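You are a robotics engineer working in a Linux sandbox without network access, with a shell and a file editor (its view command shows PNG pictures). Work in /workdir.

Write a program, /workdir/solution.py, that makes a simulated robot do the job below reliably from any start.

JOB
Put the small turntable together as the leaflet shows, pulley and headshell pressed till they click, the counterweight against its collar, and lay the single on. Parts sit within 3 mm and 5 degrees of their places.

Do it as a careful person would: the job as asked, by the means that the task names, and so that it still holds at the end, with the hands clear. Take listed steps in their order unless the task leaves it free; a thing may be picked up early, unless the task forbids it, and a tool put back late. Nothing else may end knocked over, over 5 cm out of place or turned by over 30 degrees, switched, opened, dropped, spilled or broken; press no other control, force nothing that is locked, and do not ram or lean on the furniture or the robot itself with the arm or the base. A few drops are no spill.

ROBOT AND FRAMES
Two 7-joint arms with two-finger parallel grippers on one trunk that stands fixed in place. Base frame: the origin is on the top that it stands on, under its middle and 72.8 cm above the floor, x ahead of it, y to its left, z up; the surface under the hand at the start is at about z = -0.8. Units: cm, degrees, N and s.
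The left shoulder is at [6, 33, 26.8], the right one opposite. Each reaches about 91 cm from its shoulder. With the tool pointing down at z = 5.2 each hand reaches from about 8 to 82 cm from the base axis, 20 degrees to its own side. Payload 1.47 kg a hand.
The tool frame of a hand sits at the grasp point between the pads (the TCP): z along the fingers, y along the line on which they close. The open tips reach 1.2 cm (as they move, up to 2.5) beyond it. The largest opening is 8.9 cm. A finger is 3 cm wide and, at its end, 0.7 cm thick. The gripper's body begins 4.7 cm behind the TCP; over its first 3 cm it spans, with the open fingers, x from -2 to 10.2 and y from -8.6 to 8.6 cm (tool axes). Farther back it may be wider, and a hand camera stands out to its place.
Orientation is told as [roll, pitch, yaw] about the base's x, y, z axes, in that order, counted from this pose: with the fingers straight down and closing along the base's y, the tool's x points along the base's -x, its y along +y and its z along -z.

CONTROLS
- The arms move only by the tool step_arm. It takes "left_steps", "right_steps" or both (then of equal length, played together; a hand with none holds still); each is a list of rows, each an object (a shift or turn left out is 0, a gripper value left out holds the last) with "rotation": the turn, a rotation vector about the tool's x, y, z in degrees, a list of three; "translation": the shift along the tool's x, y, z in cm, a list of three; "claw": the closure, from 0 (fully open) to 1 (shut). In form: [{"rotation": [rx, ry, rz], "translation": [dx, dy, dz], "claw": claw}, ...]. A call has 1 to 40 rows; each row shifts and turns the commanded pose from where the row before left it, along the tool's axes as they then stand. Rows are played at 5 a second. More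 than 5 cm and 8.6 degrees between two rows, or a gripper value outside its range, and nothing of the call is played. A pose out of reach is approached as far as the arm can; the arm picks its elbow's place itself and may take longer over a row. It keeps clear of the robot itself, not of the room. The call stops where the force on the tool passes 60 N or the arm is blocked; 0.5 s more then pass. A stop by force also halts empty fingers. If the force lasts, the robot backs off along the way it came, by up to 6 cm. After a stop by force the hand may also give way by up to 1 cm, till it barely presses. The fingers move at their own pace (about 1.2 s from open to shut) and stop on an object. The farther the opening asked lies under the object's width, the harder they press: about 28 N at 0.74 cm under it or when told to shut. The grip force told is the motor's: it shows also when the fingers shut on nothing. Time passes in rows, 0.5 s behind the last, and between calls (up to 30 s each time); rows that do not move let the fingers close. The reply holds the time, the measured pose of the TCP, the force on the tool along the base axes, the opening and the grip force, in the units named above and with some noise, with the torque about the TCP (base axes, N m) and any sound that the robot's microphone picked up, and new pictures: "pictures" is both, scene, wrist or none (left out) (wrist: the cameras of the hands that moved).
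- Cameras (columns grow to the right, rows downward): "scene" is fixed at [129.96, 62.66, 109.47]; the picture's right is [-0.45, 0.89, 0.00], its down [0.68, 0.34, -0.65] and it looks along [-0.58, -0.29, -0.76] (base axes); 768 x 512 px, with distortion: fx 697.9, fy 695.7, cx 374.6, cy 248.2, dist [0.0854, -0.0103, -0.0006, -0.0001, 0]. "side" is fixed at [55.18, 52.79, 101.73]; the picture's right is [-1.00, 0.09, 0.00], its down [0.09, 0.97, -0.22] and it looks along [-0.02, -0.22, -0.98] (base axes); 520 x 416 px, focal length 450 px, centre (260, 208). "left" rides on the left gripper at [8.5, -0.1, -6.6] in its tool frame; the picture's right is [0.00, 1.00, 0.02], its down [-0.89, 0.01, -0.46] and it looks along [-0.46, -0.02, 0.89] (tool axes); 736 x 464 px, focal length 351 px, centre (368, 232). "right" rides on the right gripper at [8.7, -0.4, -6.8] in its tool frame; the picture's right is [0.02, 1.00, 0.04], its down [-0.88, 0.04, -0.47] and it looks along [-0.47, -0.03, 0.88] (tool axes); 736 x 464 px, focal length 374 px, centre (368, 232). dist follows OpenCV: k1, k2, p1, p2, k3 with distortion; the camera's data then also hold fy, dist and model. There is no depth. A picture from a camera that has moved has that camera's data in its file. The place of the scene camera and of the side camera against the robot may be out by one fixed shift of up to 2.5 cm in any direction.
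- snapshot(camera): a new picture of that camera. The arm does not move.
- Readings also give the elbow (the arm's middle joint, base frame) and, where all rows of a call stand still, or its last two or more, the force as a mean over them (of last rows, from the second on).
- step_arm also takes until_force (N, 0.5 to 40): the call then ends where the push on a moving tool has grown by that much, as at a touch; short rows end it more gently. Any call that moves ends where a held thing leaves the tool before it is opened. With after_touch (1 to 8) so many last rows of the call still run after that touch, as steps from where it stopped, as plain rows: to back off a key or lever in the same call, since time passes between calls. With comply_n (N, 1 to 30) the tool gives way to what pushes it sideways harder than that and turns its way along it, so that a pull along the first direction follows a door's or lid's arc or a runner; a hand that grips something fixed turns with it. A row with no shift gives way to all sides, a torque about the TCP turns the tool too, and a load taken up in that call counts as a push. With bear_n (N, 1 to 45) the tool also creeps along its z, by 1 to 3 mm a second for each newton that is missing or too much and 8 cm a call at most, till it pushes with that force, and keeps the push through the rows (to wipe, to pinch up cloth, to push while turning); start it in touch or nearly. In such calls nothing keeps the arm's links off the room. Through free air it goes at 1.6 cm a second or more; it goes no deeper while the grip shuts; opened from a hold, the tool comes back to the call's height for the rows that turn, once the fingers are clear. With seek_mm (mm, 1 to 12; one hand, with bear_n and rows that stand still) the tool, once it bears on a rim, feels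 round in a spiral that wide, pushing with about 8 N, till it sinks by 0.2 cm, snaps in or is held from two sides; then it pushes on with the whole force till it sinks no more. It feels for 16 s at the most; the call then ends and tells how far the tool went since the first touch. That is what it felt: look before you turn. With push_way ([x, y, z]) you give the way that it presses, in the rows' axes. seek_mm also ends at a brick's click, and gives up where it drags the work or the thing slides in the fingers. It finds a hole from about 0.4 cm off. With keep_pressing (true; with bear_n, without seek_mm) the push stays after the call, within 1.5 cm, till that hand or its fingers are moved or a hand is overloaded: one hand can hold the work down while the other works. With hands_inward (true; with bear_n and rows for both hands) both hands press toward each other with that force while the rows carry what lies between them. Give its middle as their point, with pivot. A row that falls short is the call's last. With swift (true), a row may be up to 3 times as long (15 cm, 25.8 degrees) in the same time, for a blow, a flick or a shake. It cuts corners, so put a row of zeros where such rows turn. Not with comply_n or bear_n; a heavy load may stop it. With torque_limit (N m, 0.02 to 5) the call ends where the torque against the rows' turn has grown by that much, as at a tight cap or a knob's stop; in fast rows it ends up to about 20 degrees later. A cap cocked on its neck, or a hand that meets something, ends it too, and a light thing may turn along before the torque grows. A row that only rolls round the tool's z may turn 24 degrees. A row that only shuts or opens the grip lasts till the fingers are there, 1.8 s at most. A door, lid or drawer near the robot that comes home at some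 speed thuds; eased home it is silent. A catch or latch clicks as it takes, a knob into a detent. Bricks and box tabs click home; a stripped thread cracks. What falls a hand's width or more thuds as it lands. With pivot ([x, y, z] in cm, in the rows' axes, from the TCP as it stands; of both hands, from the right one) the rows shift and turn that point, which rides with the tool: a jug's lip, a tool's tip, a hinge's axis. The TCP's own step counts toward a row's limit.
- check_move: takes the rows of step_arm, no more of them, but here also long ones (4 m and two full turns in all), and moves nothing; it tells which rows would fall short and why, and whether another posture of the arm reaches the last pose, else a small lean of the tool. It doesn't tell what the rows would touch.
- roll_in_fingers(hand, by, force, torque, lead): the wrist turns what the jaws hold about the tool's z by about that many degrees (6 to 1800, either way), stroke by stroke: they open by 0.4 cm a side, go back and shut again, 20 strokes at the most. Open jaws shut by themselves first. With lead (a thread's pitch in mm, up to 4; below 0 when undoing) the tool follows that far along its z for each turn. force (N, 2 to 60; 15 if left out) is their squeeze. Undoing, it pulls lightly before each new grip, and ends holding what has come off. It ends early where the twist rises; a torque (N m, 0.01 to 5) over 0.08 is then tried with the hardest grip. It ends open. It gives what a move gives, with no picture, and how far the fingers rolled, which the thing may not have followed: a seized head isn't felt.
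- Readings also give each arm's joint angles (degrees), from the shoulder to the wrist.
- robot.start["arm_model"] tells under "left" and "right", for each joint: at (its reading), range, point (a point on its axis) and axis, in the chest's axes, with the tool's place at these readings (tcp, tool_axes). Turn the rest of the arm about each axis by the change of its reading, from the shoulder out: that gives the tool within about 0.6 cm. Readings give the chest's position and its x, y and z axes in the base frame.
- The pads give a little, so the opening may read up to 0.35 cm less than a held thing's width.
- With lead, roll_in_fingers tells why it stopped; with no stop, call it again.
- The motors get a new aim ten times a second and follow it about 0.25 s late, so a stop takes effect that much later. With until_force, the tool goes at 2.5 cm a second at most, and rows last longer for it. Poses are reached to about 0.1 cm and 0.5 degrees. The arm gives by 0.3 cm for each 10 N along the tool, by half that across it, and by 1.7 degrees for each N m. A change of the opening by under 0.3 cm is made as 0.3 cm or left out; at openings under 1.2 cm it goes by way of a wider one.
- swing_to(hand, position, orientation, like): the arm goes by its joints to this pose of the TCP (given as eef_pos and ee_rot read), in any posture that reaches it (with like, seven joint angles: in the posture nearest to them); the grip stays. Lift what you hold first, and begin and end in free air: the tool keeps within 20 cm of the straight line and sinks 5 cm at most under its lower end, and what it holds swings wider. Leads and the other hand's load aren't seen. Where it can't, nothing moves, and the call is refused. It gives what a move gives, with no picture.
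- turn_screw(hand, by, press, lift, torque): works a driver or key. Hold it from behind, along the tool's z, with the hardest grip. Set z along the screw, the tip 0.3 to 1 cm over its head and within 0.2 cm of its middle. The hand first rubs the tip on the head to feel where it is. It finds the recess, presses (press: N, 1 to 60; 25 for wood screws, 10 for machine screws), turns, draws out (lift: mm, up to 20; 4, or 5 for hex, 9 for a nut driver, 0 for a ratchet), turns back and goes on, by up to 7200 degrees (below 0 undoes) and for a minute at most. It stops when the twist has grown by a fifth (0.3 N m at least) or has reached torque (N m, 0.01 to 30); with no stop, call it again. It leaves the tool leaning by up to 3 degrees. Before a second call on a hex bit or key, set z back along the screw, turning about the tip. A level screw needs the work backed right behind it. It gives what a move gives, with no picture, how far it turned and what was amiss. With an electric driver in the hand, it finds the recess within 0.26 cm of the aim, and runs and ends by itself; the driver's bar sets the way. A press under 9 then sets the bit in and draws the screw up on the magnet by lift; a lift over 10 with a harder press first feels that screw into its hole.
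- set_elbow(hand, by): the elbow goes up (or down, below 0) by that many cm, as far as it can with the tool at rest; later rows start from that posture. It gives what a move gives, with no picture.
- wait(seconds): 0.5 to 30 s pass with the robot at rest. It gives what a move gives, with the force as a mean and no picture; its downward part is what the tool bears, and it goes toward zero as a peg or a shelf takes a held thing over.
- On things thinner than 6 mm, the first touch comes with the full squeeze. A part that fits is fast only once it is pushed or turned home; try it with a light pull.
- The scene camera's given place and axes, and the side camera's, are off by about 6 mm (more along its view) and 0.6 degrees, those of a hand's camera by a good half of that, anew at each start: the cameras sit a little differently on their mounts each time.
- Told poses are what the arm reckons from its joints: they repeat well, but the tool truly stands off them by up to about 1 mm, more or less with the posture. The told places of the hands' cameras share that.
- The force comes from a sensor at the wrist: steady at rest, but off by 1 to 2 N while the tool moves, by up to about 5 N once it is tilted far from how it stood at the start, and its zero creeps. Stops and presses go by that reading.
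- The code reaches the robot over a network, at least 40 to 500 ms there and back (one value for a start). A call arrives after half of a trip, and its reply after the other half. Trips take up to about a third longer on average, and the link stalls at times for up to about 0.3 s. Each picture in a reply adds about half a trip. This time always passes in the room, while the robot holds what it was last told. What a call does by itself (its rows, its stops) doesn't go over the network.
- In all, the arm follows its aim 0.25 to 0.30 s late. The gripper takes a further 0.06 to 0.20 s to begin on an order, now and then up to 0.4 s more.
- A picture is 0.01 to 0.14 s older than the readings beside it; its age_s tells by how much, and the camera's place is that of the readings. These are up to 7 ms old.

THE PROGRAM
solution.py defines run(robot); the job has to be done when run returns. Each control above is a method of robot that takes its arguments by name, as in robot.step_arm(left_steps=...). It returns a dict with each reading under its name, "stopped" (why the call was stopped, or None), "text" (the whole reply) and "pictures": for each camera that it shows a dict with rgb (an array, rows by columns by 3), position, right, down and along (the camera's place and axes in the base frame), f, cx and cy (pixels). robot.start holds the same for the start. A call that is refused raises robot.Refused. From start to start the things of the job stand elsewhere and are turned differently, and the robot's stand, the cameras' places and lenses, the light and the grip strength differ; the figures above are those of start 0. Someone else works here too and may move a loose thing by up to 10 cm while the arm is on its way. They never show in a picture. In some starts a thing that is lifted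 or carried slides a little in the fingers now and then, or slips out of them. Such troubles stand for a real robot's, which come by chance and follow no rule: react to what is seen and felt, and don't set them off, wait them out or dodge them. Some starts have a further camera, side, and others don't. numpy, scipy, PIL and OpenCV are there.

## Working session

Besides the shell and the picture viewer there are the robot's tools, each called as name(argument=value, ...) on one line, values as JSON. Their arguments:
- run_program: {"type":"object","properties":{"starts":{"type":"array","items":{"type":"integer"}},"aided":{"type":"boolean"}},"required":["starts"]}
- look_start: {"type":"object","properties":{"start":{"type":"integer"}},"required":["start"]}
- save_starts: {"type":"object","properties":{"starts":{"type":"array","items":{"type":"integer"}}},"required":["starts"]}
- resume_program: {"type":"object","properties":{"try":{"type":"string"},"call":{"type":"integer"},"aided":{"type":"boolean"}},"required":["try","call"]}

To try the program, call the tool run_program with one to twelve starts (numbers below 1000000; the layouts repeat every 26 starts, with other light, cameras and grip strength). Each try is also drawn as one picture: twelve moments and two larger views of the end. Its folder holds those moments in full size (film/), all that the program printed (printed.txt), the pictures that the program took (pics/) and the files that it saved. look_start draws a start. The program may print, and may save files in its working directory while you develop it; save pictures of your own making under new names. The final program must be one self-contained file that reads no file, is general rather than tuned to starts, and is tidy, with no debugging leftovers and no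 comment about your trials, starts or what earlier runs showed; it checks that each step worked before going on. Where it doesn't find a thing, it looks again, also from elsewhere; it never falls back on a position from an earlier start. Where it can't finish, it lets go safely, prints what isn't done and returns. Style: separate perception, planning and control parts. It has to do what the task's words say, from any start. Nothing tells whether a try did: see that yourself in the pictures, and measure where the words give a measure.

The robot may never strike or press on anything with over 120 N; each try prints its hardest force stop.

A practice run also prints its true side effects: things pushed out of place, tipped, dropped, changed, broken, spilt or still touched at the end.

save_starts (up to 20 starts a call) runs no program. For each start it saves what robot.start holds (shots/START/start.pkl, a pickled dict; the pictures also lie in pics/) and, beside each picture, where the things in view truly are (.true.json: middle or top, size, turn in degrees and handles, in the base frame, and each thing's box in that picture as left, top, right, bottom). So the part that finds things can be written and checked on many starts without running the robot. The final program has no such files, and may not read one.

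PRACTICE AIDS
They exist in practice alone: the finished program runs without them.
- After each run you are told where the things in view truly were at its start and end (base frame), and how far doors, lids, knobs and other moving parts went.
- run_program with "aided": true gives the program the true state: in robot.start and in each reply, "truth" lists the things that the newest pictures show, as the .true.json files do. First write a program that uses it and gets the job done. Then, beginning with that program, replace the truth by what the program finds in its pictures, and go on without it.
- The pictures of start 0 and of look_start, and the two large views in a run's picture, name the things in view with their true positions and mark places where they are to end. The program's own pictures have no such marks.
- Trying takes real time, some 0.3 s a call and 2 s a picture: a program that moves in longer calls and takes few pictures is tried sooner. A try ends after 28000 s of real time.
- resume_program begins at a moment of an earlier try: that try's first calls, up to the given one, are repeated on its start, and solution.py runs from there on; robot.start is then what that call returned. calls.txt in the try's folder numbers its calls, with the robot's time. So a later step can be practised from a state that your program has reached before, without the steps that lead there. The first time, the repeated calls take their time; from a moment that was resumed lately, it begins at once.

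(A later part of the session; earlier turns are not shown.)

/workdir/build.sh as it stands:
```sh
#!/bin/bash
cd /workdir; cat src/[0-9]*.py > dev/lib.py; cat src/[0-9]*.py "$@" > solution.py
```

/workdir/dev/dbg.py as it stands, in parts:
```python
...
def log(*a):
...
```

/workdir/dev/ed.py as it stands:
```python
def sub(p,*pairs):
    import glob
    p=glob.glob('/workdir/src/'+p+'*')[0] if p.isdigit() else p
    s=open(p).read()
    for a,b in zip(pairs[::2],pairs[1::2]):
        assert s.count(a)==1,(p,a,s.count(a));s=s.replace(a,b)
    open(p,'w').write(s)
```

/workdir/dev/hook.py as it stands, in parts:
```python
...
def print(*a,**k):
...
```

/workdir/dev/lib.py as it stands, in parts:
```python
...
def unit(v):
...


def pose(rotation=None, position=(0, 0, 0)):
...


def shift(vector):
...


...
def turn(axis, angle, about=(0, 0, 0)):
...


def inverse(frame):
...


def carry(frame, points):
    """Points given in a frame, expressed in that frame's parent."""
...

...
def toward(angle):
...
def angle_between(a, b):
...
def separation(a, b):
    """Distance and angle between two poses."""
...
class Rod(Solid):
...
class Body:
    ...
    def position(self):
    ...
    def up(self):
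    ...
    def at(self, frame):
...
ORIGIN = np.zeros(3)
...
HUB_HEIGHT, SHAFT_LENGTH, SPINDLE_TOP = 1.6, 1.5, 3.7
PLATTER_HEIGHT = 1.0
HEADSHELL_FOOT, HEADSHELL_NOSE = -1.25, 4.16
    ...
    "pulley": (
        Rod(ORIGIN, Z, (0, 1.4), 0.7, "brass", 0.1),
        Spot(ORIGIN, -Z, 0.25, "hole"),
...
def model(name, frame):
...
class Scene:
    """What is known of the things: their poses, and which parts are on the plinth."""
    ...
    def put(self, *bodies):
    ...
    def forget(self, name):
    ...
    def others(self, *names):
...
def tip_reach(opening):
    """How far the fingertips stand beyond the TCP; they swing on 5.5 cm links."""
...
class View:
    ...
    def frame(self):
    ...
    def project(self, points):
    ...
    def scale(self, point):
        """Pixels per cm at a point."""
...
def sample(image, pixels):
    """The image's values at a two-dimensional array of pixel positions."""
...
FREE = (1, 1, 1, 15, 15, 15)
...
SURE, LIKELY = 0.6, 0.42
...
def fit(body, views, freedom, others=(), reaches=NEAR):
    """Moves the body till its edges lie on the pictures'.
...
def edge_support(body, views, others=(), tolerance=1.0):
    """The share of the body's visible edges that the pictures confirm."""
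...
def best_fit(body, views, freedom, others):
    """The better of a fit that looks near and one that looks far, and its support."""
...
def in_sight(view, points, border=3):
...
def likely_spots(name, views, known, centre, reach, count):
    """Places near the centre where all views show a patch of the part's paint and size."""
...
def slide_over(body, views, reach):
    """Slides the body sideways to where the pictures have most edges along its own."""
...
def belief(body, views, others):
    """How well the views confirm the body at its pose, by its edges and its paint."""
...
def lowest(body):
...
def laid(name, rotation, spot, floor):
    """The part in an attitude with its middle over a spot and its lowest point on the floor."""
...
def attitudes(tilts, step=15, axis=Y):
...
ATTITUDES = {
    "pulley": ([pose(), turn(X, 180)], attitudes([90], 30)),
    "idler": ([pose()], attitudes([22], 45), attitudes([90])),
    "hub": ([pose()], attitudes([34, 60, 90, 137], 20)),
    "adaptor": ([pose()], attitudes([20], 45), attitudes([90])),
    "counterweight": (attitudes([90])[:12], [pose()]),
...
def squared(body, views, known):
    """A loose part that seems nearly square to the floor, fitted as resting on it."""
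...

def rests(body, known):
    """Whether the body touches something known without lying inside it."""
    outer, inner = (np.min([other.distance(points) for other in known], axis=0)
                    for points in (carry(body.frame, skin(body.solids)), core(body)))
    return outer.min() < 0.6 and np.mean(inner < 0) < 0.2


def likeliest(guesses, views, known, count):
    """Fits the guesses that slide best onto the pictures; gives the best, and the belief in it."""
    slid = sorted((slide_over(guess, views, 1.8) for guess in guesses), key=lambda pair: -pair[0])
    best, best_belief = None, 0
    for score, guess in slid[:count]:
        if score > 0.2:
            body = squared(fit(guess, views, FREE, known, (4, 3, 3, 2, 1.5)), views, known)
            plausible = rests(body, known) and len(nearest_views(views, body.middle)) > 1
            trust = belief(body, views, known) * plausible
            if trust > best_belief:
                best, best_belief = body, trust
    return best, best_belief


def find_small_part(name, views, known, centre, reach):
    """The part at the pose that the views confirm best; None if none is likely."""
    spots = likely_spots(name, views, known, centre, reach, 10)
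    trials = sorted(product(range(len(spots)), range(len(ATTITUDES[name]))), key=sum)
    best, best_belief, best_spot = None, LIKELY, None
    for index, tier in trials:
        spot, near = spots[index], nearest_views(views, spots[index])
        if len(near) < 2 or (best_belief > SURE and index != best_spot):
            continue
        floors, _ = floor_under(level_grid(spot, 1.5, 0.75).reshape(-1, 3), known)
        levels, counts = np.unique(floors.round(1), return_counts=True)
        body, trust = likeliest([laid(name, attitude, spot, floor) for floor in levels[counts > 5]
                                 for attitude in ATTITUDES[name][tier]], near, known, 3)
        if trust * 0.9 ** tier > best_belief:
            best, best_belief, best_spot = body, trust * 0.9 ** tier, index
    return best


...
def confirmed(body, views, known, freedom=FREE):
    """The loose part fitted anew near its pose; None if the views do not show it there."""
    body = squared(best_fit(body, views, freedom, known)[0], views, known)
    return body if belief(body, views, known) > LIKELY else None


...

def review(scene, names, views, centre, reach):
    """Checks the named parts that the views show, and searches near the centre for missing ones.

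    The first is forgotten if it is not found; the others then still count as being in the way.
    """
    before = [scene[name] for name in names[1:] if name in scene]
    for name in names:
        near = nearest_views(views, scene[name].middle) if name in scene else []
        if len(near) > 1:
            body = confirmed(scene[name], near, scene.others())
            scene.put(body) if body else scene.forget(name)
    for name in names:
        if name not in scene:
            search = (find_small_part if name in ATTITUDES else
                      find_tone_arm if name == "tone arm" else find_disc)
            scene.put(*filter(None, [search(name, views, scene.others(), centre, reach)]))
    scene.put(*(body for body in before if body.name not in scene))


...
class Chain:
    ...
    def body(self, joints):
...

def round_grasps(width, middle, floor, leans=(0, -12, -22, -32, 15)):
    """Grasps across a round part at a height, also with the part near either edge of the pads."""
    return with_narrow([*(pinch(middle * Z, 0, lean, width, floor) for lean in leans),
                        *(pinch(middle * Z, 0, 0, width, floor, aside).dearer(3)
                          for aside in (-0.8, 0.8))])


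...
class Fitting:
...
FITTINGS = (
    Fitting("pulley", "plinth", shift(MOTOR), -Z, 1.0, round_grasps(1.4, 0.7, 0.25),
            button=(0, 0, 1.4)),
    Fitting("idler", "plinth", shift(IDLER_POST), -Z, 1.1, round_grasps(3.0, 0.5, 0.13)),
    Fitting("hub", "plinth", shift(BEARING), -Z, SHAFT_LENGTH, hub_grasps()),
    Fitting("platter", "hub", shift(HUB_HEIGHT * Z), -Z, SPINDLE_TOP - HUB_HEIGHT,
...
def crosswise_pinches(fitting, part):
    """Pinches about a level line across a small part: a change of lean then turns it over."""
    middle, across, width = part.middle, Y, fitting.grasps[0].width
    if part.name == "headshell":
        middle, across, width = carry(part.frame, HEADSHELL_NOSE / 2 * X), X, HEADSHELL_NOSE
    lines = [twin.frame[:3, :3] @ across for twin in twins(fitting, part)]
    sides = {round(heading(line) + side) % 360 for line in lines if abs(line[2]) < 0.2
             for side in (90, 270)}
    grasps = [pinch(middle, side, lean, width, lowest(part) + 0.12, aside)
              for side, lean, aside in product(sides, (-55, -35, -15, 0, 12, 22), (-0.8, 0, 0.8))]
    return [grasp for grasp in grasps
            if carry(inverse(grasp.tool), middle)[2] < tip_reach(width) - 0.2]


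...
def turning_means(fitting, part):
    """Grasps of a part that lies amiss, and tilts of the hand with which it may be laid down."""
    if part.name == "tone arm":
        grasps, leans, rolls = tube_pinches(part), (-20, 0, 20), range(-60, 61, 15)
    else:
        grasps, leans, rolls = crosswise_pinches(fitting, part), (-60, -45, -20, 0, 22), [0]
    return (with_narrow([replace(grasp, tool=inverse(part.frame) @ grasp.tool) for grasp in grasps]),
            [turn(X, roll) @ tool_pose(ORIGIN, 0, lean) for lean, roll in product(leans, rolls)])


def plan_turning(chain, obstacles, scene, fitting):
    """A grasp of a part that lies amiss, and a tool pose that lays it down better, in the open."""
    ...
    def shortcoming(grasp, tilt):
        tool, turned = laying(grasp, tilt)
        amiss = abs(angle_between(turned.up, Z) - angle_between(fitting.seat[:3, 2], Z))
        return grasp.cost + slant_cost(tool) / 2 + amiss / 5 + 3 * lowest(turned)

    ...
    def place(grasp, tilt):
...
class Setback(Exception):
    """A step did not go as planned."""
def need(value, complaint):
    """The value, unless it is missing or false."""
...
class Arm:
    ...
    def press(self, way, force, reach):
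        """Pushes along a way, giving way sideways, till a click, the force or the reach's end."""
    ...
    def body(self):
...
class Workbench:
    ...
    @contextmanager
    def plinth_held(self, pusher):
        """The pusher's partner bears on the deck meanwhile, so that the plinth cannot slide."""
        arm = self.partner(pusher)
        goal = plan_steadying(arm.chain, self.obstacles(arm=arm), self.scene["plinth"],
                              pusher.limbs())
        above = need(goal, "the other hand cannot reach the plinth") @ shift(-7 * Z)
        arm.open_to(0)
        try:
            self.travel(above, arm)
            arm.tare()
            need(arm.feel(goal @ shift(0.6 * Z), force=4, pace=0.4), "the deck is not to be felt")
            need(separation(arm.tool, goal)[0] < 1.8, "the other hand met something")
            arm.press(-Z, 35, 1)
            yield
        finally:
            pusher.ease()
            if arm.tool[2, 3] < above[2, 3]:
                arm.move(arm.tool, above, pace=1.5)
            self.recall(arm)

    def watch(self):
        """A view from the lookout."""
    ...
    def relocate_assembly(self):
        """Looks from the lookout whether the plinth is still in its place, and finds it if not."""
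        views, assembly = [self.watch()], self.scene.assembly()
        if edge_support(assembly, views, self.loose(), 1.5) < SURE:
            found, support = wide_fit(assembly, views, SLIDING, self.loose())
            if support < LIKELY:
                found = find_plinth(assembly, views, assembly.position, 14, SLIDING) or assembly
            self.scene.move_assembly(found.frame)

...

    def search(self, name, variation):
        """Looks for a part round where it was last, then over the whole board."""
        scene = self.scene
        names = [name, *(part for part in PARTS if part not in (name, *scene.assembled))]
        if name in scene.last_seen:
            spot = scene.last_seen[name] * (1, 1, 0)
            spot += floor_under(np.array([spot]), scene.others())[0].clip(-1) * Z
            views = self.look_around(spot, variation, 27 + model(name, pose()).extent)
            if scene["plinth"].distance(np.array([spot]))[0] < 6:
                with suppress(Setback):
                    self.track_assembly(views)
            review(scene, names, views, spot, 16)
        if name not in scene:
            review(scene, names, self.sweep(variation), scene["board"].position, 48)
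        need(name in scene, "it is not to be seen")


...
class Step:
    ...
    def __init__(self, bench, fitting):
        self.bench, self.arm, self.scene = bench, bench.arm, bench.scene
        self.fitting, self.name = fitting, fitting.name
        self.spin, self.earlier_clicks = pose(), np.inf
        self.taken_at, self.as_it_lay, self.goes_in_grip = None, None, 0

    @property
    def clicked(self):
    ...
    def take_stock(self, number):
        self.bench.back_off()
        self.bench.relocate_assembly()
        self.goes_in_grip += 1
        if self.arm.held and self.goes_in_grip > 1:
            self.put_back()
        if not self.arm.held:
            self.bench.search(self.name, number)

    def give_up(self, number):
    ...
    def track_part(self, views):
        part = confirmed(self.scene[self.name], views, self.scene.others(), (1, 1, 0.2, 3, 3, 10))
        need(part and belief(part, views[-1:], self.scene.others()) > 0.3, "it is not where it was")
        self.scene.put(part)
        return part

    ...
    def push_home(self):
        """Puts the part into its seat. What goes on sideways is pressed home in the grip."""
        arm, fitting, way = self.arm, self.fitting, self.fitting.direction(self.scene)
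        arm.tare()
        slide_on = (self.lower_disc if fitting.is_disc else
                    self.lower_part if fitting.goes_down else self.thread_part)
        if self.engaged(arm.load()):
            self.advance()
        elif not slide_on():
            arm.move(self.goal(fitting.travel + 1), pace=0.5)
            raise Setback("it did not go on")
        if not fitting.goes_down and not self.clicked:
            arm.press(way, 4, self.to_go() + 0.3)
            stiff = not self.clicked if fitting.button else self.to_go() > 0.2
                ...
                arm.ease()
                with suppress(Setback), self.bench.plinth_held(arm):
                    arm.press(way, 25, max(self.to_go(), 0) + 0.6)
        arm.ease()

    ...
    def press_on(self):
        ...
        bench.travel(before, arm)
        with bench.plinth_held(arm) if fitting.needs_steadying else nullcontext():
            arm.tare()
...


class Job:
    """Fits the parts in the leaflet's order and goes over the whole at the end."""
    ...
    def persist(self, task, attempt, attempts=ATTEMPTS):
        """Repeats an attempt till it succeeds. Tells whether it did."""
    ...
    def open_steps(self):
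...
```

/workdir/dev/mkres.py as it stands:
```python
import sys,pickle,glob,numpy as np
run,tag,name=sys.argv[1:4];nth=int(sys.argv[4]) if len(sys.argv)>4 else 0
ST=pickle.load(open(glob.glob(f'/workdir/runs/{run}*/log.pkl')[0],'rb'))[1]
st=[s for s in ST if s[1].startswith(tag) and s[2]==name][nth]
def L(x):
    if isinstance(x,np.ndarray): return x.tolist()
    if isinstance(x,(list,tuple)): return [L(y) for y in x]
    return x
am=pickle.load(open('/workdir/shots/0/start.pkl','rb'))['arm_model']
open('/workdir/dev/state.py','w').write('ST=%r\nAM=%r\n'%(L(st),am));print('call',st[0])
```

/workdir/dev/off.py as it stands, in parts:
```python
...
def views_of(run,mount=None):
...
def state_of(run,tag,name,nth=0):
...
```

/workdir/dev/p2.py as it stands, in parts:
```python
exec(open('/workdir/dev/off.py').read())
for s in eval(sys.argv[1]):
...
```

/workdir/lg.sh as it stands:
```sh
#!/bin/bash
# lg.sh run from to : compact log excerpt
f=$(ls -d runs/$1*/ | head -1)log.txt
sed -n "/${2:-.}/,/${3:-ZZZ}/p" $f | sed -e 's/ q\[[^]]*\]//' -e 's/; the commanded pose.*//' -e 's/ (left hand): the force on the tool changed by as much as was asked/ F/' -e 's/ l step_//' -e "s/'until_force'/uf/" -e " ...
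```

```bash
cd /workdir && python3 - <<'E'
exec(open('dev/ed.py').read())
sub('45',"leans=(0, -12, -22, -32, 15)):","leans=(0, -12, -22, -32, -45, -58, 15)):")
sub('32','''    "pulley": ([pose(), turn(X, 180)], attitudes([90], 30)),''','''    "pulley": ([pose()], attitudes([90], 30)[:6]),''',
'''def rests(body, known):''','''def right_way_round(body, views):
    """The pulley, end for end if its bore shows on the other face; other parts as they are."""
    agreement = 0.0
    for view in views if body.name == "pulley" else ():
        facing = unit(view.eye - body.middle) @ body.up
        face = [ORIGIN, *(0.48 * toward(angle) for angle in range(0, 360, 45))]
        face = carry(body.frame @ shift(PULLEY_HEIGHT * (facing > 0) * Z), face)
        if abs(facing) > 0.35 and in_sight(view, face).all():
            middle, *rim = sample(view.smooth, view.project(face)[None])[0].sum(1)
            agreement += -facing if middle < 0.7 * np.median(rim) else facing
    return body.at(body.frame @ turn(X, 180, PULLEY_HEIGHT / 2 * Z)) if agreement < 0 else body


def rests(body, known):''',
'''            plausible = rests(body''','''            body = right_way_round(body, views)
            plausible = rests(body''')
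sub('12',"PLATTER_HEIGHT = 1.0","PLATTER_HEIGHT, PULLEY_HEIGHT = 1.0, 1.4",'Rod(ORIGIN, Z, (0, 1.4), 0.7,','Rod(ORIGIN, Z, (0, PULLEY_HEIGHT), 0.7,')
sub('45',"button=(0, 0, 1.4)","button=(0, 0, PULLEY_HEIGHT)")
sub('34','''    return body if belief(body, views, known) > LIKELY else None''','''    body = right_way_round(body, views)
    return body if belief(body, views, known) > LIKELY else None''')
sub('70','''    def plinth_held(self, pusher):
        """The pusher's partner bears on the deck meanwhile, so that the plinth cannot slide."""''',
'''    def plinth_held(self, pusher, way):
        """The pusher's partner bears on the deck meanwhile and braces it against the push's way."""''',
"arm.press(-Z, 35, 1)","arm.press(unit(-Z - 0.22 * way), 37, 1)",
'''        """Looks from the lookout whether the plinth is still in its place, and finds it if not."""
        views, assembly = [self.watch()], self.scene.assembly()
''','''        """Looks from the lookout whether board and plinth are in their places, else finds them."""
        views, assembly, board = [self.watch()], self.scene.assembly(), self.scene["board"]
        moved, support = best_fit(board, views, (0.7, 0.7, 0, 0, 0, 1), self.scene.others())
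        if support > edge_support(board, views, self.scene.others()) + 0.1:
            self.scene.put(moved)
''')
sub('80',"self.bench.plinth_held(arm):","self.bench.plinth_held(arm, way):","bench.plinth_held(arm) if","bench.plinth_held(arm, way) if",
'''        part = confirmed(self.scene[self.name], views, self.scene.others(), (1, 1, 0.2, 3, 3, 10))
        need(part and belief(part, views[-1:], self.scene.others()) > 0.3, "it is not where it was")
        self.scene.put(part)
''','''        expected = self.scene[self.name]
        part = confirmed(expected, views, self.scene.others(), (1, 1, 0.2, 3, 3, 10))
        need(part and belief(part, views[-1:], self.scene.others()) > 0.3, "it is not where it was")
        self.scene.put(part)
        need(part.up @ expected.up > 0, "it lies the other way round")
''')
E
./build.sh dev/dbg.py dev/hook.py
cat > /tmp/a.py <<'E'
exec(open('/workdir/dev/off.py').read())
import re
for d in sorted(glob.glob('/workdir/runs/03[39]*/log.pkl')):
    run=d.split('/')[-2]
    V,ST=views_of(run)
    L=open(d[:-3]+'txt').read()
    st=ST[0];S=Scene();S.put(*[model(n,f) for n,f in st[3] if n!='table'])
    P=S['pulley'];left=[int(b) for a,b in re.findall(r'#(\d+) snap left v(\d+)',L)][1:11]
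    o=[]
    for i in left:
        v=V[i];face=carry(P.frame@shift(1.4*Z),[ORIGIN,*(.48*toward(a) for a in range(0,360,45))])
        if in_sight(v,face).all():
            m,*r=sample(v.smooth,v.project(face)[None])[0].sum(1);o.append(round(float(m/np.median(r)),2))
    right=[int(b) for a,b in re.findall(r'#(\d+) snap right v(\d+)',L)]
    st=ST[-1];S=Scene();S.put(*[model(n,f) for n,f in st[3] if n!='table'])
    s=''
    for i in(right[0],right[-1]):
        m,sup=best_fit(S['board'],[V[i]],(.7,.7,0,0,0,1),S.others());s+=' | %.2f>%.2f %s'%(edge_support(S['board'],[V[i]],S.others()),sup,(m.position-S['board'].position)[:2])
    print(run,o,s,flush=True)
    if '87' in run:
        P=model('pulley',shift((59.78,25.58,.38)));print([right_way_round(P,[V[i]]).up[2] for i in(17,18,19,20,21)])
    del V
E
python3 /tmp/a.py
```

```text
033_start31 [0.99, 0.99, 1.01, 1.0, 1.0, 0.99]  | 0.65>0.75 [-0.03  0.01] | 0.52>0.77 [-0.15  0.33]
033_start53 [1.01, 0.96, 0.99, 1.0, 1.01, 0.96]  | 0.74>0.84 [0.13 0.  ] | 0.56>0.78 [ 0.17 -0.13]
033_start54 [0.99, 0.99, 0.98, 1.0, 1.0, 0.97]  | 0.69>0.72 [-0.01 -0.02] | 0.63>0.73 [-0.13 -0.07]
033_start55 [1.01, 0.94, 0.96, 1.0, 1.0, 1.05]  | 0.67>0.70 [0.05 0.05] | 0.70>0.75 [0.05 0.05]
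033_start58 [1.01, 0.99, 0.99, 1.0, 1.0, 1.0, 1.0]  | 0.60>0.73 [0.14 0.05] | 0.59>0.72 [ 0.18 -0.01]
033_start59 [1.0, 0.97, 0.97, 1.0, 1.0, 0.99, 0.99]  | 0.79>0.81 [ 0.01 -0.  ] | 0.70>0.78 [ 0.02 -0.11]
033_start60 [0.99, 1.01, 1.0, 1.0, 1.0, 0.98]  | 0.69>0.74 [0.12 0.02] | 0.54>0.71 [-0.    0.17]
033_start62 [0.96, 0.98, 0.96, 0.98, 1.0, 1.01]  | 0.55>0.75 [-0.16 -0.01] | 0.50>0.72 [-0.18 -0.01]
033_start63 [0.99, 0.97, 0.98, 0.98, 0.97, 1.01, 1.01]  | 0.65>0.84 [ 0.07 -0.06] | 0.57>0.81 [ 0.11 -0.12]
039_start78 [0.97, 0.98, 1.01, 0.99, 0.98, 1.01, 1.02]  | 0.44>0.67 [0.14 0.21] | 0.41>0.65 [0.3  0.24]
039_start79 [1.0, 0.98, 1.0, 0.99, 0.99, 1.0]  | 0.57>0.76 [ 0.06 -0.09] | 0.55>0.75 [ 0.01 -0.11]
039_start80 [0.99, 0.99, 0.99, 1.0, 0.98, 0.95]  | 0.63>0.76 [-0.09 -0.1 ] | 0.62>0.76 [-0.06 -0.12]
039_start81 [1.0, 0.98, 0.94, 0.98, 0.99, 0.96]  | 0.46>0.73 [-0.05 -0.32] | 0.52>0.80 [-0.03 -0.33]
039_start83 [0.99, 0.99, 1.0, 0.99, 1.0, 0.97]  | 0.72>0.75 [ 0.01 -0.01] | 0.67>0.73 [-0.05 -0.02]
039_start85 [0.98, 0.99, 0.99, 0.97, 0.98, 1.01, 1.04]  | 0.60>0.71 [-0.14 -0.01] | 0.36>0.77 [-0.08 -0.83]
039_start86 [0.98, 1.0, 1.02, 1.0, 1.0, 0.97]  | 0.70>0.78 [-0.01 -0.08] | 0.37>0.77 [ 0.02 -0.6 ]
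039_start87 [1.0, 1.01, 0.98, 0.96, 1.01, 1.0]  | 0.80>0.81 [-0.02 -0.  ] | 0.77>0.77 [ 0.   -0.02]
[np.float64(-1.0), np.float64(-1.0), np.float64(-1.0), np.float64(-1.0), np.float64(-1.0)]
039_start88 [0.99, 0.97, 0.96, 0.97, 0.98, 1.0]  | 0.67>0.77 [-0.03 -0.08] | 0.61>0.74 [-0.07 -0.08]
039_start89 [0.98, 1.0, 1.01, 0.99, 1.0, 0.97]  | 0.73>0.76 [ 0.08 -0.04] | 0.69>0.73 [ 0.1  -0.04]
039_start90 [0.99, 0.99, 0.98, 0.98, 0.99, 0.99]  | 0.73>0.82 [-0.02 -0.09] | 0.71>0.79 [-0.04 -0.08]
```

```bash
cd /workdir && python3 - <<'E'
exec(open('dev/ed.py').read())
sub('70',"if support > edge_support(board, views, self.scene.others()) + 0.1:","if support > SURE and separation(moved.frame, board.frame)[0] > 0.35:")
sub('dev/resume.py',"    return b\n","    b.scene.last_seen.update(globals().get('LAST',{}))\n    return b\n")
E
python3 dev/mkres.py 039_start87 "attempt 1" pulley; echo "LAST={'pulley':np.array([60,26,10.])}" >> dev/state.py
cat > dev/only.py <<'E'
def _only(j):
    for s in j.open_steps()[:globals().get('NSTEPS',1)]: j.persist(s.name,s.attempt,5)
Job.assemble=_only
E
./build.sh dev/dbg.py dev/state.py dev/resume.py dev/only.py dev/hook.py
```

```text
call 40
```

resume_program(try="039_start87", call=40, aided=true)

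```text
start 87: the program ran to its end; ended at 403 s after 152 calls; force stops 0; side effects: none; picture: runs/040_start87/film.png
truly, at the start (base frame, cm): turntable plinth middle [53.8, 11.4, 5.3], turned 176.0 degrees; idler wheel middle [49.0, 33.3, 0.5], turned 0.0 degrees; platter hub middle [84.7, 25.9, 3.0], turned 90.0 degrees; teal platter middle [31.0, 15.2, 3.1], turned -76.0 degrees; tone arm middle [19.4, 20.9, 4.5], turned 176.0 degrees; counterweight middle [45.4, 29.1, 1.6], turned 176.0 degrees; centre adaptor middle [68.3, 32.1, 0.7], turned 49.0 degrees; vinyl single middle [80.9, 11.4, 3.0], turned -179.0 degrees; motor pulley middle [60.7, 33.0, 0.2], turned -160.0 degrees; headshell middle [37.5, 29.9, 1.5], turned -65.0 degrees; leaflet middle [41.6, -12.8, 12.8], turned 176.0 degrees; red work board middle [55.4, 17.1, 2.8], turned 176.0 degrees
truly, at the end (base frame, cm): turntable plinth middle [53.8, 11.4, 5.3], turned 176.0 degrees; idler wheel middle [49.0, 33.3, 0.5], turned 0.0 degrees; platter hub middle [84.7, 25.9, 3.0], turned 90.0 degrees; teal platter middle [31.0, 15.2, 3.1], turned -76.0 degrees; tone arm middle [19.4, 20.9, 4.5], turned 176.0 degrees; counterweight middle [45.4, 29.1, 1.6], turned 176.0 degrees; centre adaptor middle [68.3, 32.1, 0.7], turned 49.0 degrees; vinyl single middle [80.9, 11.4, 3.0], turned -179.0 degrees; motor pulley middle [60.3, 27.5, 1.1], turned -177.0 degrees; headshell middle [37.5, 29.9, 1.5], turned -65.0 degrees; red work board middle [55.4, 17.1, 2.8], turned 176.0 degrees; leaflet middle [41.6, -12.8, 12.8], turned 176.0 degrees
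pulley: it is not where it was
pulley: it is not where it was
pulley: it is not where it was
pulley: it lies the other way round
pulley: it is not where it was
```

```bash
cd /workdir && W=170 ./lg.sh 040 | grep -v "^best_fit\|^wide_fit\|^-- measure\|^sits\|^  #" | head -70
```

```text
==== -- attempt 0 pulley @3 rss 108
find_small_part: pulley pulley [59.76 25.6   1.07] tilt 180.0 yaw 0.0 ERR [-0.04  0.1  -0.03] (tilt 180 yaw -130.0) 
-- take pulley @14
plan_picking: None 
-- turn_over pulley @14
track_part: pulley [59.74 25.6   1.05] tilt 180.0 yaw -0.0 ERR [-0.06  0.1  -0.05] (tilt 180 yaw -130.0) 
track_part: pulley [59.74 25.59  1.06] tilt 180.0 yaw -0.0 ERR [-0.06  0.09 -0.04] (tilt 180 yaw -130.0) 
  ~ pulley [59.7, 25.6, 1.1] -> [59.7, 25.6, 5.1] -130.0 180
  ~ pulley [59.7, 25.6, 5.1] -> [60.4, 26.9, 4.4] -163.0 157
  ~ pulley [60.4, 26.9, 4.3] -> [60.6, 27.4, 4.0] 179.0 143
  ~ pulley [60.7, 27.4, 4.0] -> [60.3, 27.9, 3.6] 155.0 120
  ~ pulley [60.3, 27.9, 3.6] -> [60.3, 27.9, 1.4] 155.0 120
  ~ pulley [60.3, 27.9, 1.4] -> [60.6, 28.4, 1.1] 179.0 87
find_small_part: pulley pulley [60.56 28.47  1.06] tilt 90.0 yaw -3.0 ERR [-0.04  0.07 -0.04] (tilt 87 yaw 179.0) 
plan_picking: None 
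-- turn_over pulley @42
track_part: pulley [60.56 28.42  1.05] tilt 90.0 yaw -1.3 ERR [-0.04  0.02 -0.05] (tilt 87 yaw 179.0) 
track_part: pulley [60.56 28.41  1.06] tilt 90.0 yaw -1.8 ERR [-0.04  0.01 -0.04] (tilt 87 yaw 179.0) 
  ~ pulley [60.6, 28.4, 1.1] -> [60.6, 28.5, 5.1] -179.0 87
  ~ pulley [60.6, 28.5, 5.1] -> [60.9, 28.9, 22.4] 47.0 123
  ~ pulley [60.9, 28.8, 22.4] -> [60.3, 27.9, 3.6] -18.0 143
  ~ pulley [60.3, 27.9, 3.6] -> [60.3, 27.9, 1.4] -18.0 143
find_small_part: pulley pulley [60.47 27.65  1.07] tilt 0.0 yaw 0.0 ERR [ 0.07 -0.25 -0.23] (tilt 135 yaw -17.0) 
plan_picking: grasp 0 side -8 cost 2.6 (4s)
!! pulley: it is not where it was
==== -- attempt 1 pulley @72 rss 160
-- take pulley @81
plan_picking: None 
-- turn_over pulley @81
!! pulley: it is not where it was
==== -- attempt 2 pulley @85 rss 160
-- take pulley @94
plan_picking: grasp 6 side 113 cost 1.0 
track_part: pulley [60.45 27.83  0.9 ] tilt 14.1 yaw 112.7 ERR [ 0.05 -0.07 -0.4 ] (tilt 135 yaw -17.0) 
!! pulley: it is not where it was
==== -- attempt 3 pulley @100 rss 160
-- take pulley @111
plan_picking: None 
-- turn_over pulley @111
!! pulley: it lies the other way round
==== -- attempt 4 pulley @114 rss 160
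-- take pulley @123
plan_picking: None 
-- turn_over pulley @123
track_part: pulley [60.45 27.82  1.23] tilt 133.5 yaw 117.4 ERR [ 0.05 -0.08 -0.07] (tilt 135 yaw -17.0) 
track_part: pulley [60.45 27.82  1.23] tilt 133.1 yaw 117.6 ERR [ 0.05 -0.08 -0.07] (tilt 135 yaw -17.0) 
  ~ pulley [60.5, 27.9, 1.3] -> [60.4, 27.9, 5.4] -18.0 135
  ~ pulley [60.4, 27.9, 5.4] -> [60.3, 27.8, 3.6] -165.0 62
  ~ pulley [60.3, 27.8, 3.6] -> [60.3, 27.9, 1.3] -165.0 62
  ~ pulley [60.3, 27.9, 1.3] -> [60.3, 27.5, 1.1] -177.0 87
find_small_part: pulley pulley [60.35 27.63  1.07] tilt 0.0 yaw 0.0 ERR [ 0.05  0.13 -0.03] (tilt 87 yaw -177.0) 
plan_picking: grasp 0 side -6 cost 2.6 
!! pulley: it is not where it was
```

```bash
cd /workdir; cat > /tmp/a.py <<'E'
exec(open('/workdir/dev/off.py').read())
V,ST=views_of('040')
def crop(v,p,s=24):
    u=np.rint(v.project(np.array(p,float))).astype(int)
    im=np.pad(v.rgb,((s,s),(s,s),(0,0)))[u[1]:u[1]+2*s,u[0]:u[0]+2*s]
    return cv2.resize(im,(160,160),interpolation=cv2.INTER_CUBIC)
import re
idx={int(a):int(b) for a,b in re.findall(r'#(\d+) snap left v(\d+)',open(glob.glob('/workdir/runs/040*/log.txt')[0]).read())}
print(idx,len(V))
ims=[]
for n,i in idx.items():
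    if n>30:
        im=crop(V[i],(60.45,28,1.1));cv2.putText(im,'%d v%d'%(n,i),(2,14),0,.5,(255,255,255));ims.append(im)
ims+=[0*ims[0]]*(-len(ims)%8)
cv2.imwrite('/tmp/v.png',np.vstack([np.hstack(ims[i:i+8]) for i in range(0,len(ims),8)])[...,::-1])
E
python3 /tmp/a.py; cat dev/dropper.py dev/drops.py
```

```text
{2: 0, 8: 3, 12: 4, 14: 5, 17: 6, 20: 7, 38: 8, 40: 9, 42: 10, 45: 11, 48: 12, 65: 13, 67: 14, 69: 15, 72: 16, 77: 18, 79: 19, 81: 20, 85: 21, 90: 23, 92: 24, 94: 25, 97: 26, 100: 27, 107: 29, 109: 30, 111: 31, 114: 32, 119: 34, 121: 35, 123: 36, 126: 37, 129: 38, 144: 39, 146: 40, 149: 41, 152: 42} 43
# dev only: lets each part fall once after it is lifted
DROP={'platter','tone arm','counterweight','headshell','adaptor','single'}
_pick=Step.pick
def pick(s,part,grasp):
    _pick(s,part,grasp)
    if s.name in DROP:
        DROP.discard(s.name);rng=np.random.default_rng(int(abs(part.position[0])*1000));a=s.arm
        d=unit((s.scene['plinth'].position-part.position)*(1,1,0))*rng.uniform(0,3)+Z*rng.uniform(0,4)
        v=(d@a.aim[:3,:3]/4).tolist();w=a.opening;a.held=None;log('!! DROPPING',s.name,d)
        a._play([{'translation':v,'claw':float(max(0,1-(w+1.5)/MAX_OPENING))}]*4);a.aim=a.tool
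        if s.fitting.is_disc: a.move(a.aim@shift(-3*Z))
        a.open_to(0);raise Setback('dropped on purpose')
Step.pick=pick
exec(open('/workdir/dev/off.py').read())
ARMS=[('021_start27',16,[20.9,19.2,1.2]),('022_start27',21,[21.6,19.5,1.2]),('022_start28',21,[19.9,22.4,1.4]),('022_start31',18,[30.7,17.8,1.4]),('022_start35',21,[25,20.9,1.5]),('020_start27',93,[17.9,19.6,5.3])]
DISCS=[('021_start27','single',21,[77,10.6,2.8]),('022_start27','platter',16,[33.6,11,2.6]),('022_start27','single',26,[75.8,12.6,2.7]),('022_start28','platter',16,[32.6,14.4,2.7]),('022_start28','single',26,[77.6,22.6,3.2]),('022_start31','single',23,[80.5,14.2,2.8]),('022_start35','platter',16,[33.1,14.9,3.3]),('022_start35','single',26,[78.8,10.6,3.2])]
def case(run,name,i):
    a=state_of(run,'dropped' if not run.startswith('020') else 'attempt 1',name)
    a.views=a.V[i:i+3]
    for v in a.views: v.mount.deck=a.deck
    a.S.forget(name);return a
def centre_of(b):
    c={'hub':1.1*Z,'tone arm':(4,0,1.5),'headshell':(2.1,.7,-.17),'plinth':4.9*Z}.get(b.name)
    return b.middle if c is None else carry(b.frame,c)
def crop(v,c,half,out=300):
    p=v.project(np.array(c,float));h=half*v.scale(np.array(c));s=out/2/h;o=p-h
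    return cv2.warpAffine(np.ascontiguousarray(v.rgb[...,::-1]),np.array([[s,0,-s*o[0]],[0,s,-s*o[1]]]),(out,out),flags=cv2.INTER_CUBIC)
```

View /tmp/v.png

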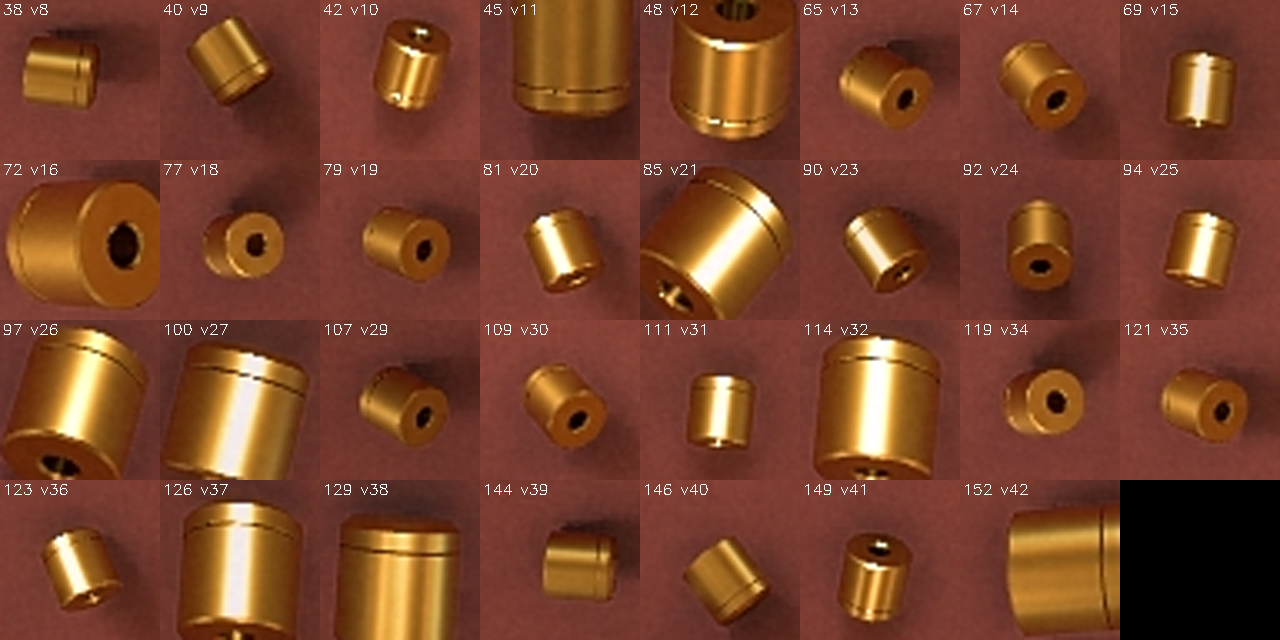

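```bash
cd /workdir && cat > /tmp/a.py <<'E'
exec(open('/workdir/dev/off.py').read())
a=state_of('040','take','pulley',0);V=a.V;S=a.S;S.forget('pulley');known=S.others()
for v in V: v.mount.deck=a.deck
fl=S['board'].position[2]
for ids,t in(((3,4,5),180),((8,9,10),87),((13,14,15),135),((18,19,20),135),((23,24,25),135),((29,30,31),135),((39,40,41),87),((39,40,41,42),87),((16,18,19,20),135)):
    vs=[V[i] for i in ids]
    spots=likely_spots('pulley',vs,known,np.array([60,27,fl]),16,10)
    print(ids,t,spots[0])
    for nm,at in(('up',[pose()]),('lie',attitudes([90],30)[:6]),('45',attitudes([45],45))):
        slid=sorted((slide_over(laid('pulley',x,spots[0],fl),vs,1.8) for x in at),key=lambda p:-p[0])
        o=[]
        for sc,g in slid[:3]:
            b0=fit(g,vs,FREE,known,(4,3,3,2,1.5));b=squared(b0,vs,known)
            o.append('s%.2f t%.0f>%.0f e%.2f e.5 %.2f b%.2f'%(sc,angle_between(b0.up,Z),angle_between(b.up,Z),edge_support(b,vs,known),edge_support(b,vs,known,.5),belief(b,vs,known)))
        print('   ',nm,' | '.join(o))
E
python3 /tmp/a.py
```

```text
(3, 4, 5) 180 [60.   25.8   1.06]
    up s0.78 t1>0 e0.83 e.5 0.67 b0.83
    lie s0.53 t88>90 e0.47 e.5 0.35 b0.47 | s0.52 t88>90 e0.50 e.5 0.35 b0.50 | s0.40 t86>90 e0.44 e.5 0.32 b0.44
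    45 s0.44 t37>37 e0.43 e.5 0.30 b0.43 | s0.42 t37>37 e0.44 e.5 0.31 b0.44 | s0.42 t36>36 e0.44 e.5 0.33 b0.44
(8, 9, 10) 87 [60.6  28.2   1.06]
    up s0.52 t3>0 e0.53 e.5 0.39 b0.53
    lie s0.51 t95>90 e0.60 e.5 0.46 b0.60 | s0.51 t87>90 e0.52 e.5 0.40 b0.52 | s0.40 t90>90 e0.59 e.5 0.42 b0.59
    45 s0.43 t48>48 e0.39 e.5 0.29 b0.39 | s0.41 t52>52 e0.45 e.5 0.32 b0.45 | s0.39 t48>48 e0.29 e.5 0.22 b0.29
(13, 14, 15) 135 [60.6  27.6   1.06]
    up s0.47 t3>0 e0.51 e.5 0.38 b0.51
    lie s0.47 t92>90 e0.56 e.5 0.43 b0.56 | s0.33 t91>90 e0.34 e.5 0.28 b0.34 | s0.32 t89>90 e0.27 e.5 0.17 b0.27
    45 s0.49 t48>48 e0.72 e.5 0.63 b0.72 | s0.40 t38>38 e0.52 e.5 0.40 b0.52 | s0.36 t58>58 e0.31 e.5 0.20 b0.31
(18, 19, 20) 135 [60.6  27.6   1.06]
    up s0.41 t15>15 e0.54 e.5 0.38 b0.54
    lie s0.42 t104>104 e0.47 e.5 0.38 b0.47 | s0.40 t102>102 e0.51 e.5 0.38 b0.51 | s0.35 t100>90 e0.30 e.5 0.18 b0.30
    45 s0.51 t45>45 e0.78 e.5 0.66 b0.78 | s0.44 t49>49 e0.57 e.5 0.44 b0.57 | s0.42 t51>51 e0.33 e.5 0.23 b0.33
(23, 24, 25) 135 [60.6  27.6   1.06]
    up s0.50 t2>0 e0.48 e.5 0.35 b0.48
    lie s0.48 t92>90 e0.52 e.5 0.39 b0.52 | s0.44 t106>106 e0.46 e.5 0.32 b0.46 | s0.36 t98>90 e0.37 e.5 0.27 b0.37
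    45 s0.55 t48>48 e0.75 e.5 0.65 b0.75 | s0.44 t43>43 e0.49 e.5 0.40 b0.49 | s0.44 t43>43 e0.39 e.5 0.28 b0.39
(29, 30, 31) 135 [60.6  27.6   1.06]
    up s0.50 t3>0 e0.52 e.5 0.40 b0.52
    lie s0.49 t91>90 e0.56 e.5 0.45 b0.56 | s0.35 t101>90 e0.42 e.5 0.33 b0.42 | s0.35 t87>90 e0.28 e.5 0.19 b0.28
    45 s0.52 t48>48 e0.75 e.5 0.65 b0.75 | s0.47 t40>40 e0.59 e.5 0.47 b0.59 | s0.41 t56>56 e0.35 e.5 0.25 b0.35
(39, 40, 41) 87 [60.6  27.6   1.06]
    up s0.55 t3>0 e0.63 e.5 0.49 b0.63
    lie s0.55 t89>90 e0.62 e.5 0.52 b0.62 | s0.44 t90>90 e0.52 e.5 0.41 b0.52 | s0.34 t90>90 e0.44 e.5 0.29 b0.44
    45 s0.41 t52>52 e0.39 e.5 0.28 b0.39 | s0.39 t47>47 e0.38 e.5 0.30 b0.38 | s0.35 t43>43 e0.28 e.5 0.21 b0.28
(39, 40, 41, 42) 87 [60.6  27.6   1.06]
    up s0.52 t2>0 e0.56 e.5 0.42 b0.56
    lie s0.56 t94>90 e0.63 e.5 0.51 b0.63 | s0.44 t90>90 e0.45 e.5 0.33 b0.45 | s0.30 t87>90 e0.63 e.5 0.50 b0.63
    45 s0.42 t51>51 e0.39 e.5 0.27 b0.39 | s0.40 t44>44 e0.42 e.5 0.34 b0.42 | s0.32 t44>44 e0.28 e.5 0.21 b0.28
(16, 18, 19, 20) 135 [60.6  28.2   1.06]
    up s0.37 t10>0 e0.33 e.5 0.22 b0.33
    lie s0.41 t104>104 e0.49 e.5 0.35 b0.49 | s0.36 t103>103 e0.47 e.5 0.38 b0.47 | s0.33 t97>90 e0.22 e.5 0.14 b0.22
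    45 s0.52 t46>46 e0.81 e.5 0.70 b0.81 | s0.43 t52>52 e0.47 e.5 0.34 b0.47 | s0.41 t47>47 e0.34 e.5 0.25 b0.34
```

```bash
cd /workdir && python3 - <<'E'
exec(open('dev/ed.py').read())
sub('32','''attitudes([90], 30)[:6]),''','''attitudes([90], 30)[:6], attitudes([45], 45)),''',
'''        face = [ORIGIN, *(0.48 * toward(angle) for angle in range(0, 360, 45))]
        face = carry(body.frame @ shift(PULLEY_HEIGHT * (facing > 0) * Z), face)
        if abs(facing) > 0.35 and in_sight(view, face).all():
            middle, *rim = sample(view.smooth, view.project(face)[None])[0].sum(1)
            agreement += -facing if middle < 0.7 * np.median(rim) else facing
''','''        face = carry(body.frame @ shift(PULLEY_HEIGHT * (facing > 0) * Z),
                     [[radius * toward(angle) for angle in range(0, 360, 45)]
                      for radius in (0.13, 0.45)])
        if abs(facing) > 0.35 and in_sight(view, face[1]).all():
            middle, rim = sample(view.smooth, view.project(face)).sum(2) + 1
            bored = np.abs(np.log(middle / np.median(rim))).max() > 0.35
            agreement += (-1 if bored else 1) * (facing * view.scale(body.middle)) ** 3
''','''        if trust * 0.9 ** tier > best_belief:
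            best, best_belief, best_spot = body, trust * 0.9 ** tier, index''','''        if trust * 0.95 ** tier > best_belief:
            best, best_belief, best_spot = body, trust * 0.95 ** tier, index''')
sub('34','''def review(scene''','''def reconsidered(body, views, known):
    """Like confirmed, but a small part is also tried in its other attitudes at that place."""
    found = [confirmed(body, views, known)]
    if body.name in ATTITUDES:
        found.append(find_small_part(body.name, views, known, body.middle, 1.2))
    return max(filter(None, found), key=lambda guess: belief(guess, views, known), default=None)


def review(scene''','''            body = confirmed(scene[name], near, scene.others())
''','''            check = reconsidered if name == names[0] else confirmed
            body = check(scene[name], near, scene.others(name))
''')
sub('47','''               for side, lean, aside in product(sides, (-55, -35, -15, 0, 12, 22), (-0.8, 0, 0.8))]'''[1:],
'''              for side, lean, aside in product(sides, (-55, -35, -15, 0, 12, 22), (-1.1, 0, 0.8))]''',
"(-60, -45, -20, 0, 22), [0]","(-60, -45, -20, 0, 11, 22), [0]",
"amiss / 5 + 3 * lowest(turned)","amiss / 3 + 8 * lowest(turned)")
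sub('70','''    def search(self, name, variation):
        """Looks for a part round where it was last, then over the whole board."""''','''    def search(self, name, variation, close_views=()):
        """Looks for a part round where it was last, then over the whole board."""''',
"review(scene, names, views, spot, 16)","review(scene, names, [*views, *close_views], spot, 16)")
sub('80','''        self.taken_at, self.as_it_lay, self.goes_in_grip = None, None, 0
''','''        self.taken_at, self.as_it_lay, self.goes_in_grip = None, None, 0
        self.puzzling_views = []
''','''            self.bench.search(self.name, number)
''','''            views, self.puzzling_views = self.puzzling_views, []
            self.bench.search(self.name, number, views)
''','''        need(part and belief(part, views[-1:], self.scene.others()) > 0.3, "it is not where it was")
''','''        if not part or belief(part, views[-1:], self.scene.others()) < 0.3:
            self.puzzling_views = views[-1:]
            raise Setback("it is not where it was")
''')
E
./build.sh dev/dbg.py dev/hook.py
cat > /tmp/a.py <<'E'
exec(open('/workdir/dev/off.py').read())
a=state_of('040','take','pulley',0);V=a.V;S=a.S;S.forget('pulley');known=S.others()
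for v in V: v.mount.deck=a.deck
fl=S['board'].position[2]
for ids,t in(((3,4,5),180),((8,9,10),87),((11,12),87),((13,14,15),135),((23,24,25),135),((39,40,41),87),((39,40,41,42),87)):
    b=find_small_part('pulley',[V[i] for i in ids],known,np.array([60,27,fl]),16);print(ids,t,b and (b.middle,b.up))
for name,tilt,ax in(('pulley',180,Y),('pulley',135,Y),('pulley',90,Y),('pulley',90,X),('pulley',-90,Y),('pulley',45,X),('counterweight',0,Y),('headshell',90,X),('headshell',165,X),('headshell',-60,X)):
    f=[f for f in FITTINGS if f.name==name][0];S.forget('pulley');S.forget('counterweight')
    S.put(laid(name,turn(ax,tilt),np.array([58,27,0]),fl));t=time.time()
    r=plan_turning(a.chain,a.obst(name),S,f)
    if r:
        g,tool=r;T=S[name].at(tool@inverse(g.tool));t0=S[name].frame@g.tool
        print(name,tilt,'->%.0f'%angle_between(T.up,Z),'drop %.2f'%(lowest(T)-fl-.3),'leans %.0f %.0f'%(angle_between(t0[:3,2],-Z)*-np.sign(t0[2,0]),angle_between(tool[:3,2],-Z)*-np.sign(tool[2,0])),carry(inverse(t0),S[name].middle)-tip_reach(g.width)*Z,'%.0fs'%(time.time()-t))
    else: print(name,tilt,None)
E
python3 /tmp/a.py
```

```text
(3, 4, 5) 180 (array([59.76, 25.6 ,  1.07]), array([ 0., -0., -1.]))
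(8, 9, 10) 87 (array([60.56, 28.48,  1.05]), array([-0.06, -1.  ,  0.  ]))
(11, 12) 87 (array([60.56, 28.41,  1.06]), array([-0.03, -1.  ,  0.  ]))
(13, 14, 15) 135 (array([60.46, 27.9 ,  1.32]), array([-0.09,  0.74, -0.67]))
(23, 24, 25) 135 (array([60.45, 27.88,  1.3 ]), array([-0.07,  0.73, -0.68]))
(39, 40, 41) 87 (array([60.35, 27.61,  1.06]), array([ 0.01, -1.  ,  0.  ]))
(39, 40, 41, 42) 87 (array([60.34, 27.6 ,  1.06]), array([ 0.01, -1.  ,  0.  ]))
pulley 180 ->120 drop -0.00 leans -0 -60 [-1.1   0.   -0.58] 5s
pulley 135 ->63 drop -0.00 leans 12 -60 [-1.1   0.   -0.34] 1s
pulley 90 ->30 drop -0.00 leans -0 -60 [-1.1   0.   -0.58] 0s
pulley 90 ->30 drop -0.00 leans -0 -60 [-1.1   0.   -0.58] 0s
pulley -90 ->53 drop 0.44 leans -15 22 [-1.1   0.   -0.49] 1s
pulley 45 ->0 drop 0.03 leans -15 -60 [-1.1   0.   -0.79] 1s
counterweight 0 ->72 drop 0.07 leans 12 -60 [ 0.    0.   -0.38] 12s
headshell 90 ->18 drop -0.00 leans 12 -60 [ 0.2  -0.5  -0.41] 0s
headshell 165 ->105 drop -0.00 leans 0 -60 [-1.05 -0.5  -0.24] 0s
headshell -60 ->0 drop -0.00 leans 0 -60 [-0.93  0.5  -1.49] 0s
```

```bash
cd /workdir && for d in runs/0[1-3]*; do [ -f $d/log.txt ] && awk -v d=$d '/^-- /&&!/measure/{st=$2" "$3} /^  ~/{m=$0} /^  #/&&/ step_ 3  p/{t0=$2} /left the tool/{r=$0; sub(/.*stopped in/,"",r); print substr(d,6), st, "dt",$2-t0,"rows",$5, substr(r,1,8), m}' $d/log.txt; done | cut -c1-170; grep -c "^-- take" runs/03[39]*/log.txt | awk -F: '{s+=$2}END{print s}'; for s in 78 79 88; do grep -A14 "^!! [a-z]" runs/039_start$s/log.txt | grep "^!!\|^find\|~" ; done | cut -c1-170
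```

```text
013_start3 take headshell dt 1.7 rows 7  row 7 (   ~ headshell [39.1, 25.4, 1.3] -> [39.3, 25.1, 1.3] -142.0 90
016_start2 offer pulley dt 3.9 rows 8  row 5 (   ~ pulley [47.8, 36.3, 5.1] -> [49.5, 33.2, 1.1] -115.0 0
016_start3 take pulley dt 1.7 rows 7  row 7 (   ~ pulley [53.3, 25.9, 1.0] -> [52.9, 26.4, 1.0] -39.0 0
016_start3 offer counterweight dt 4.3 rows 12  row 8 (   ~ counterweight [47.9, 26.5, 5.4] -> [47.0, 28.9, 1.1] 77.0 0
016_start8 take hub dt 1.5 rows 7  row 6 (   ~ idler [63.9, 13.5, 8.0] -> [63.8, 13.4, 6.9] -27.0 3
016_start8 offer hub dt 4.3 rows 15  row 9 (   ~ hub [60.6, 8.4, 11.3] -> [55.9, 1.8, 6.7] 21.0 138
020_start27 push_home platter dt 10.7 rows 40  row 23    ~ platter [58.1, 14.1, 10.2] -> [57.9, 13.8, 8.1] 118.0 0
022_start31 take platter dt 1.9 rows 7  row 7 (   ~ platter [35.5, 12.4, 3.9] -> [36.3, 5.6, 2.1] 126.0 15
026_start28 take single dt 8.4 rows 1  row 1 (   ~ single [34.2, 19.0, 4.3] -> [33.5, 17.8, 4.6] -76.0 7
039_start79 offer tone dt 3.6 rows 10  row 5 (   ~ tone arm [18.1, 19.2, 8.4] -> [20.4, 17.5, 1.2] -176.0 101
039_start87 offer pulley dt 5.7 rows 24  row 13    ~ pulley [60.7, 33.0, 4.2] -> [59.8, 25.5, 1.1] -130.0 180
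208
!! headshell: it is not where it was
find_small_part: headshell headshell [31.26 31.34  1.17] tilt 0.0 yaw -19.1 ERR [ 0.06 -0.06 -0.03] (tilt 90 yaw 71.0) 
!! single: it does not sit
!! tone arm: it slipped out of the fingers
!! adaptor: it is not where it was
```

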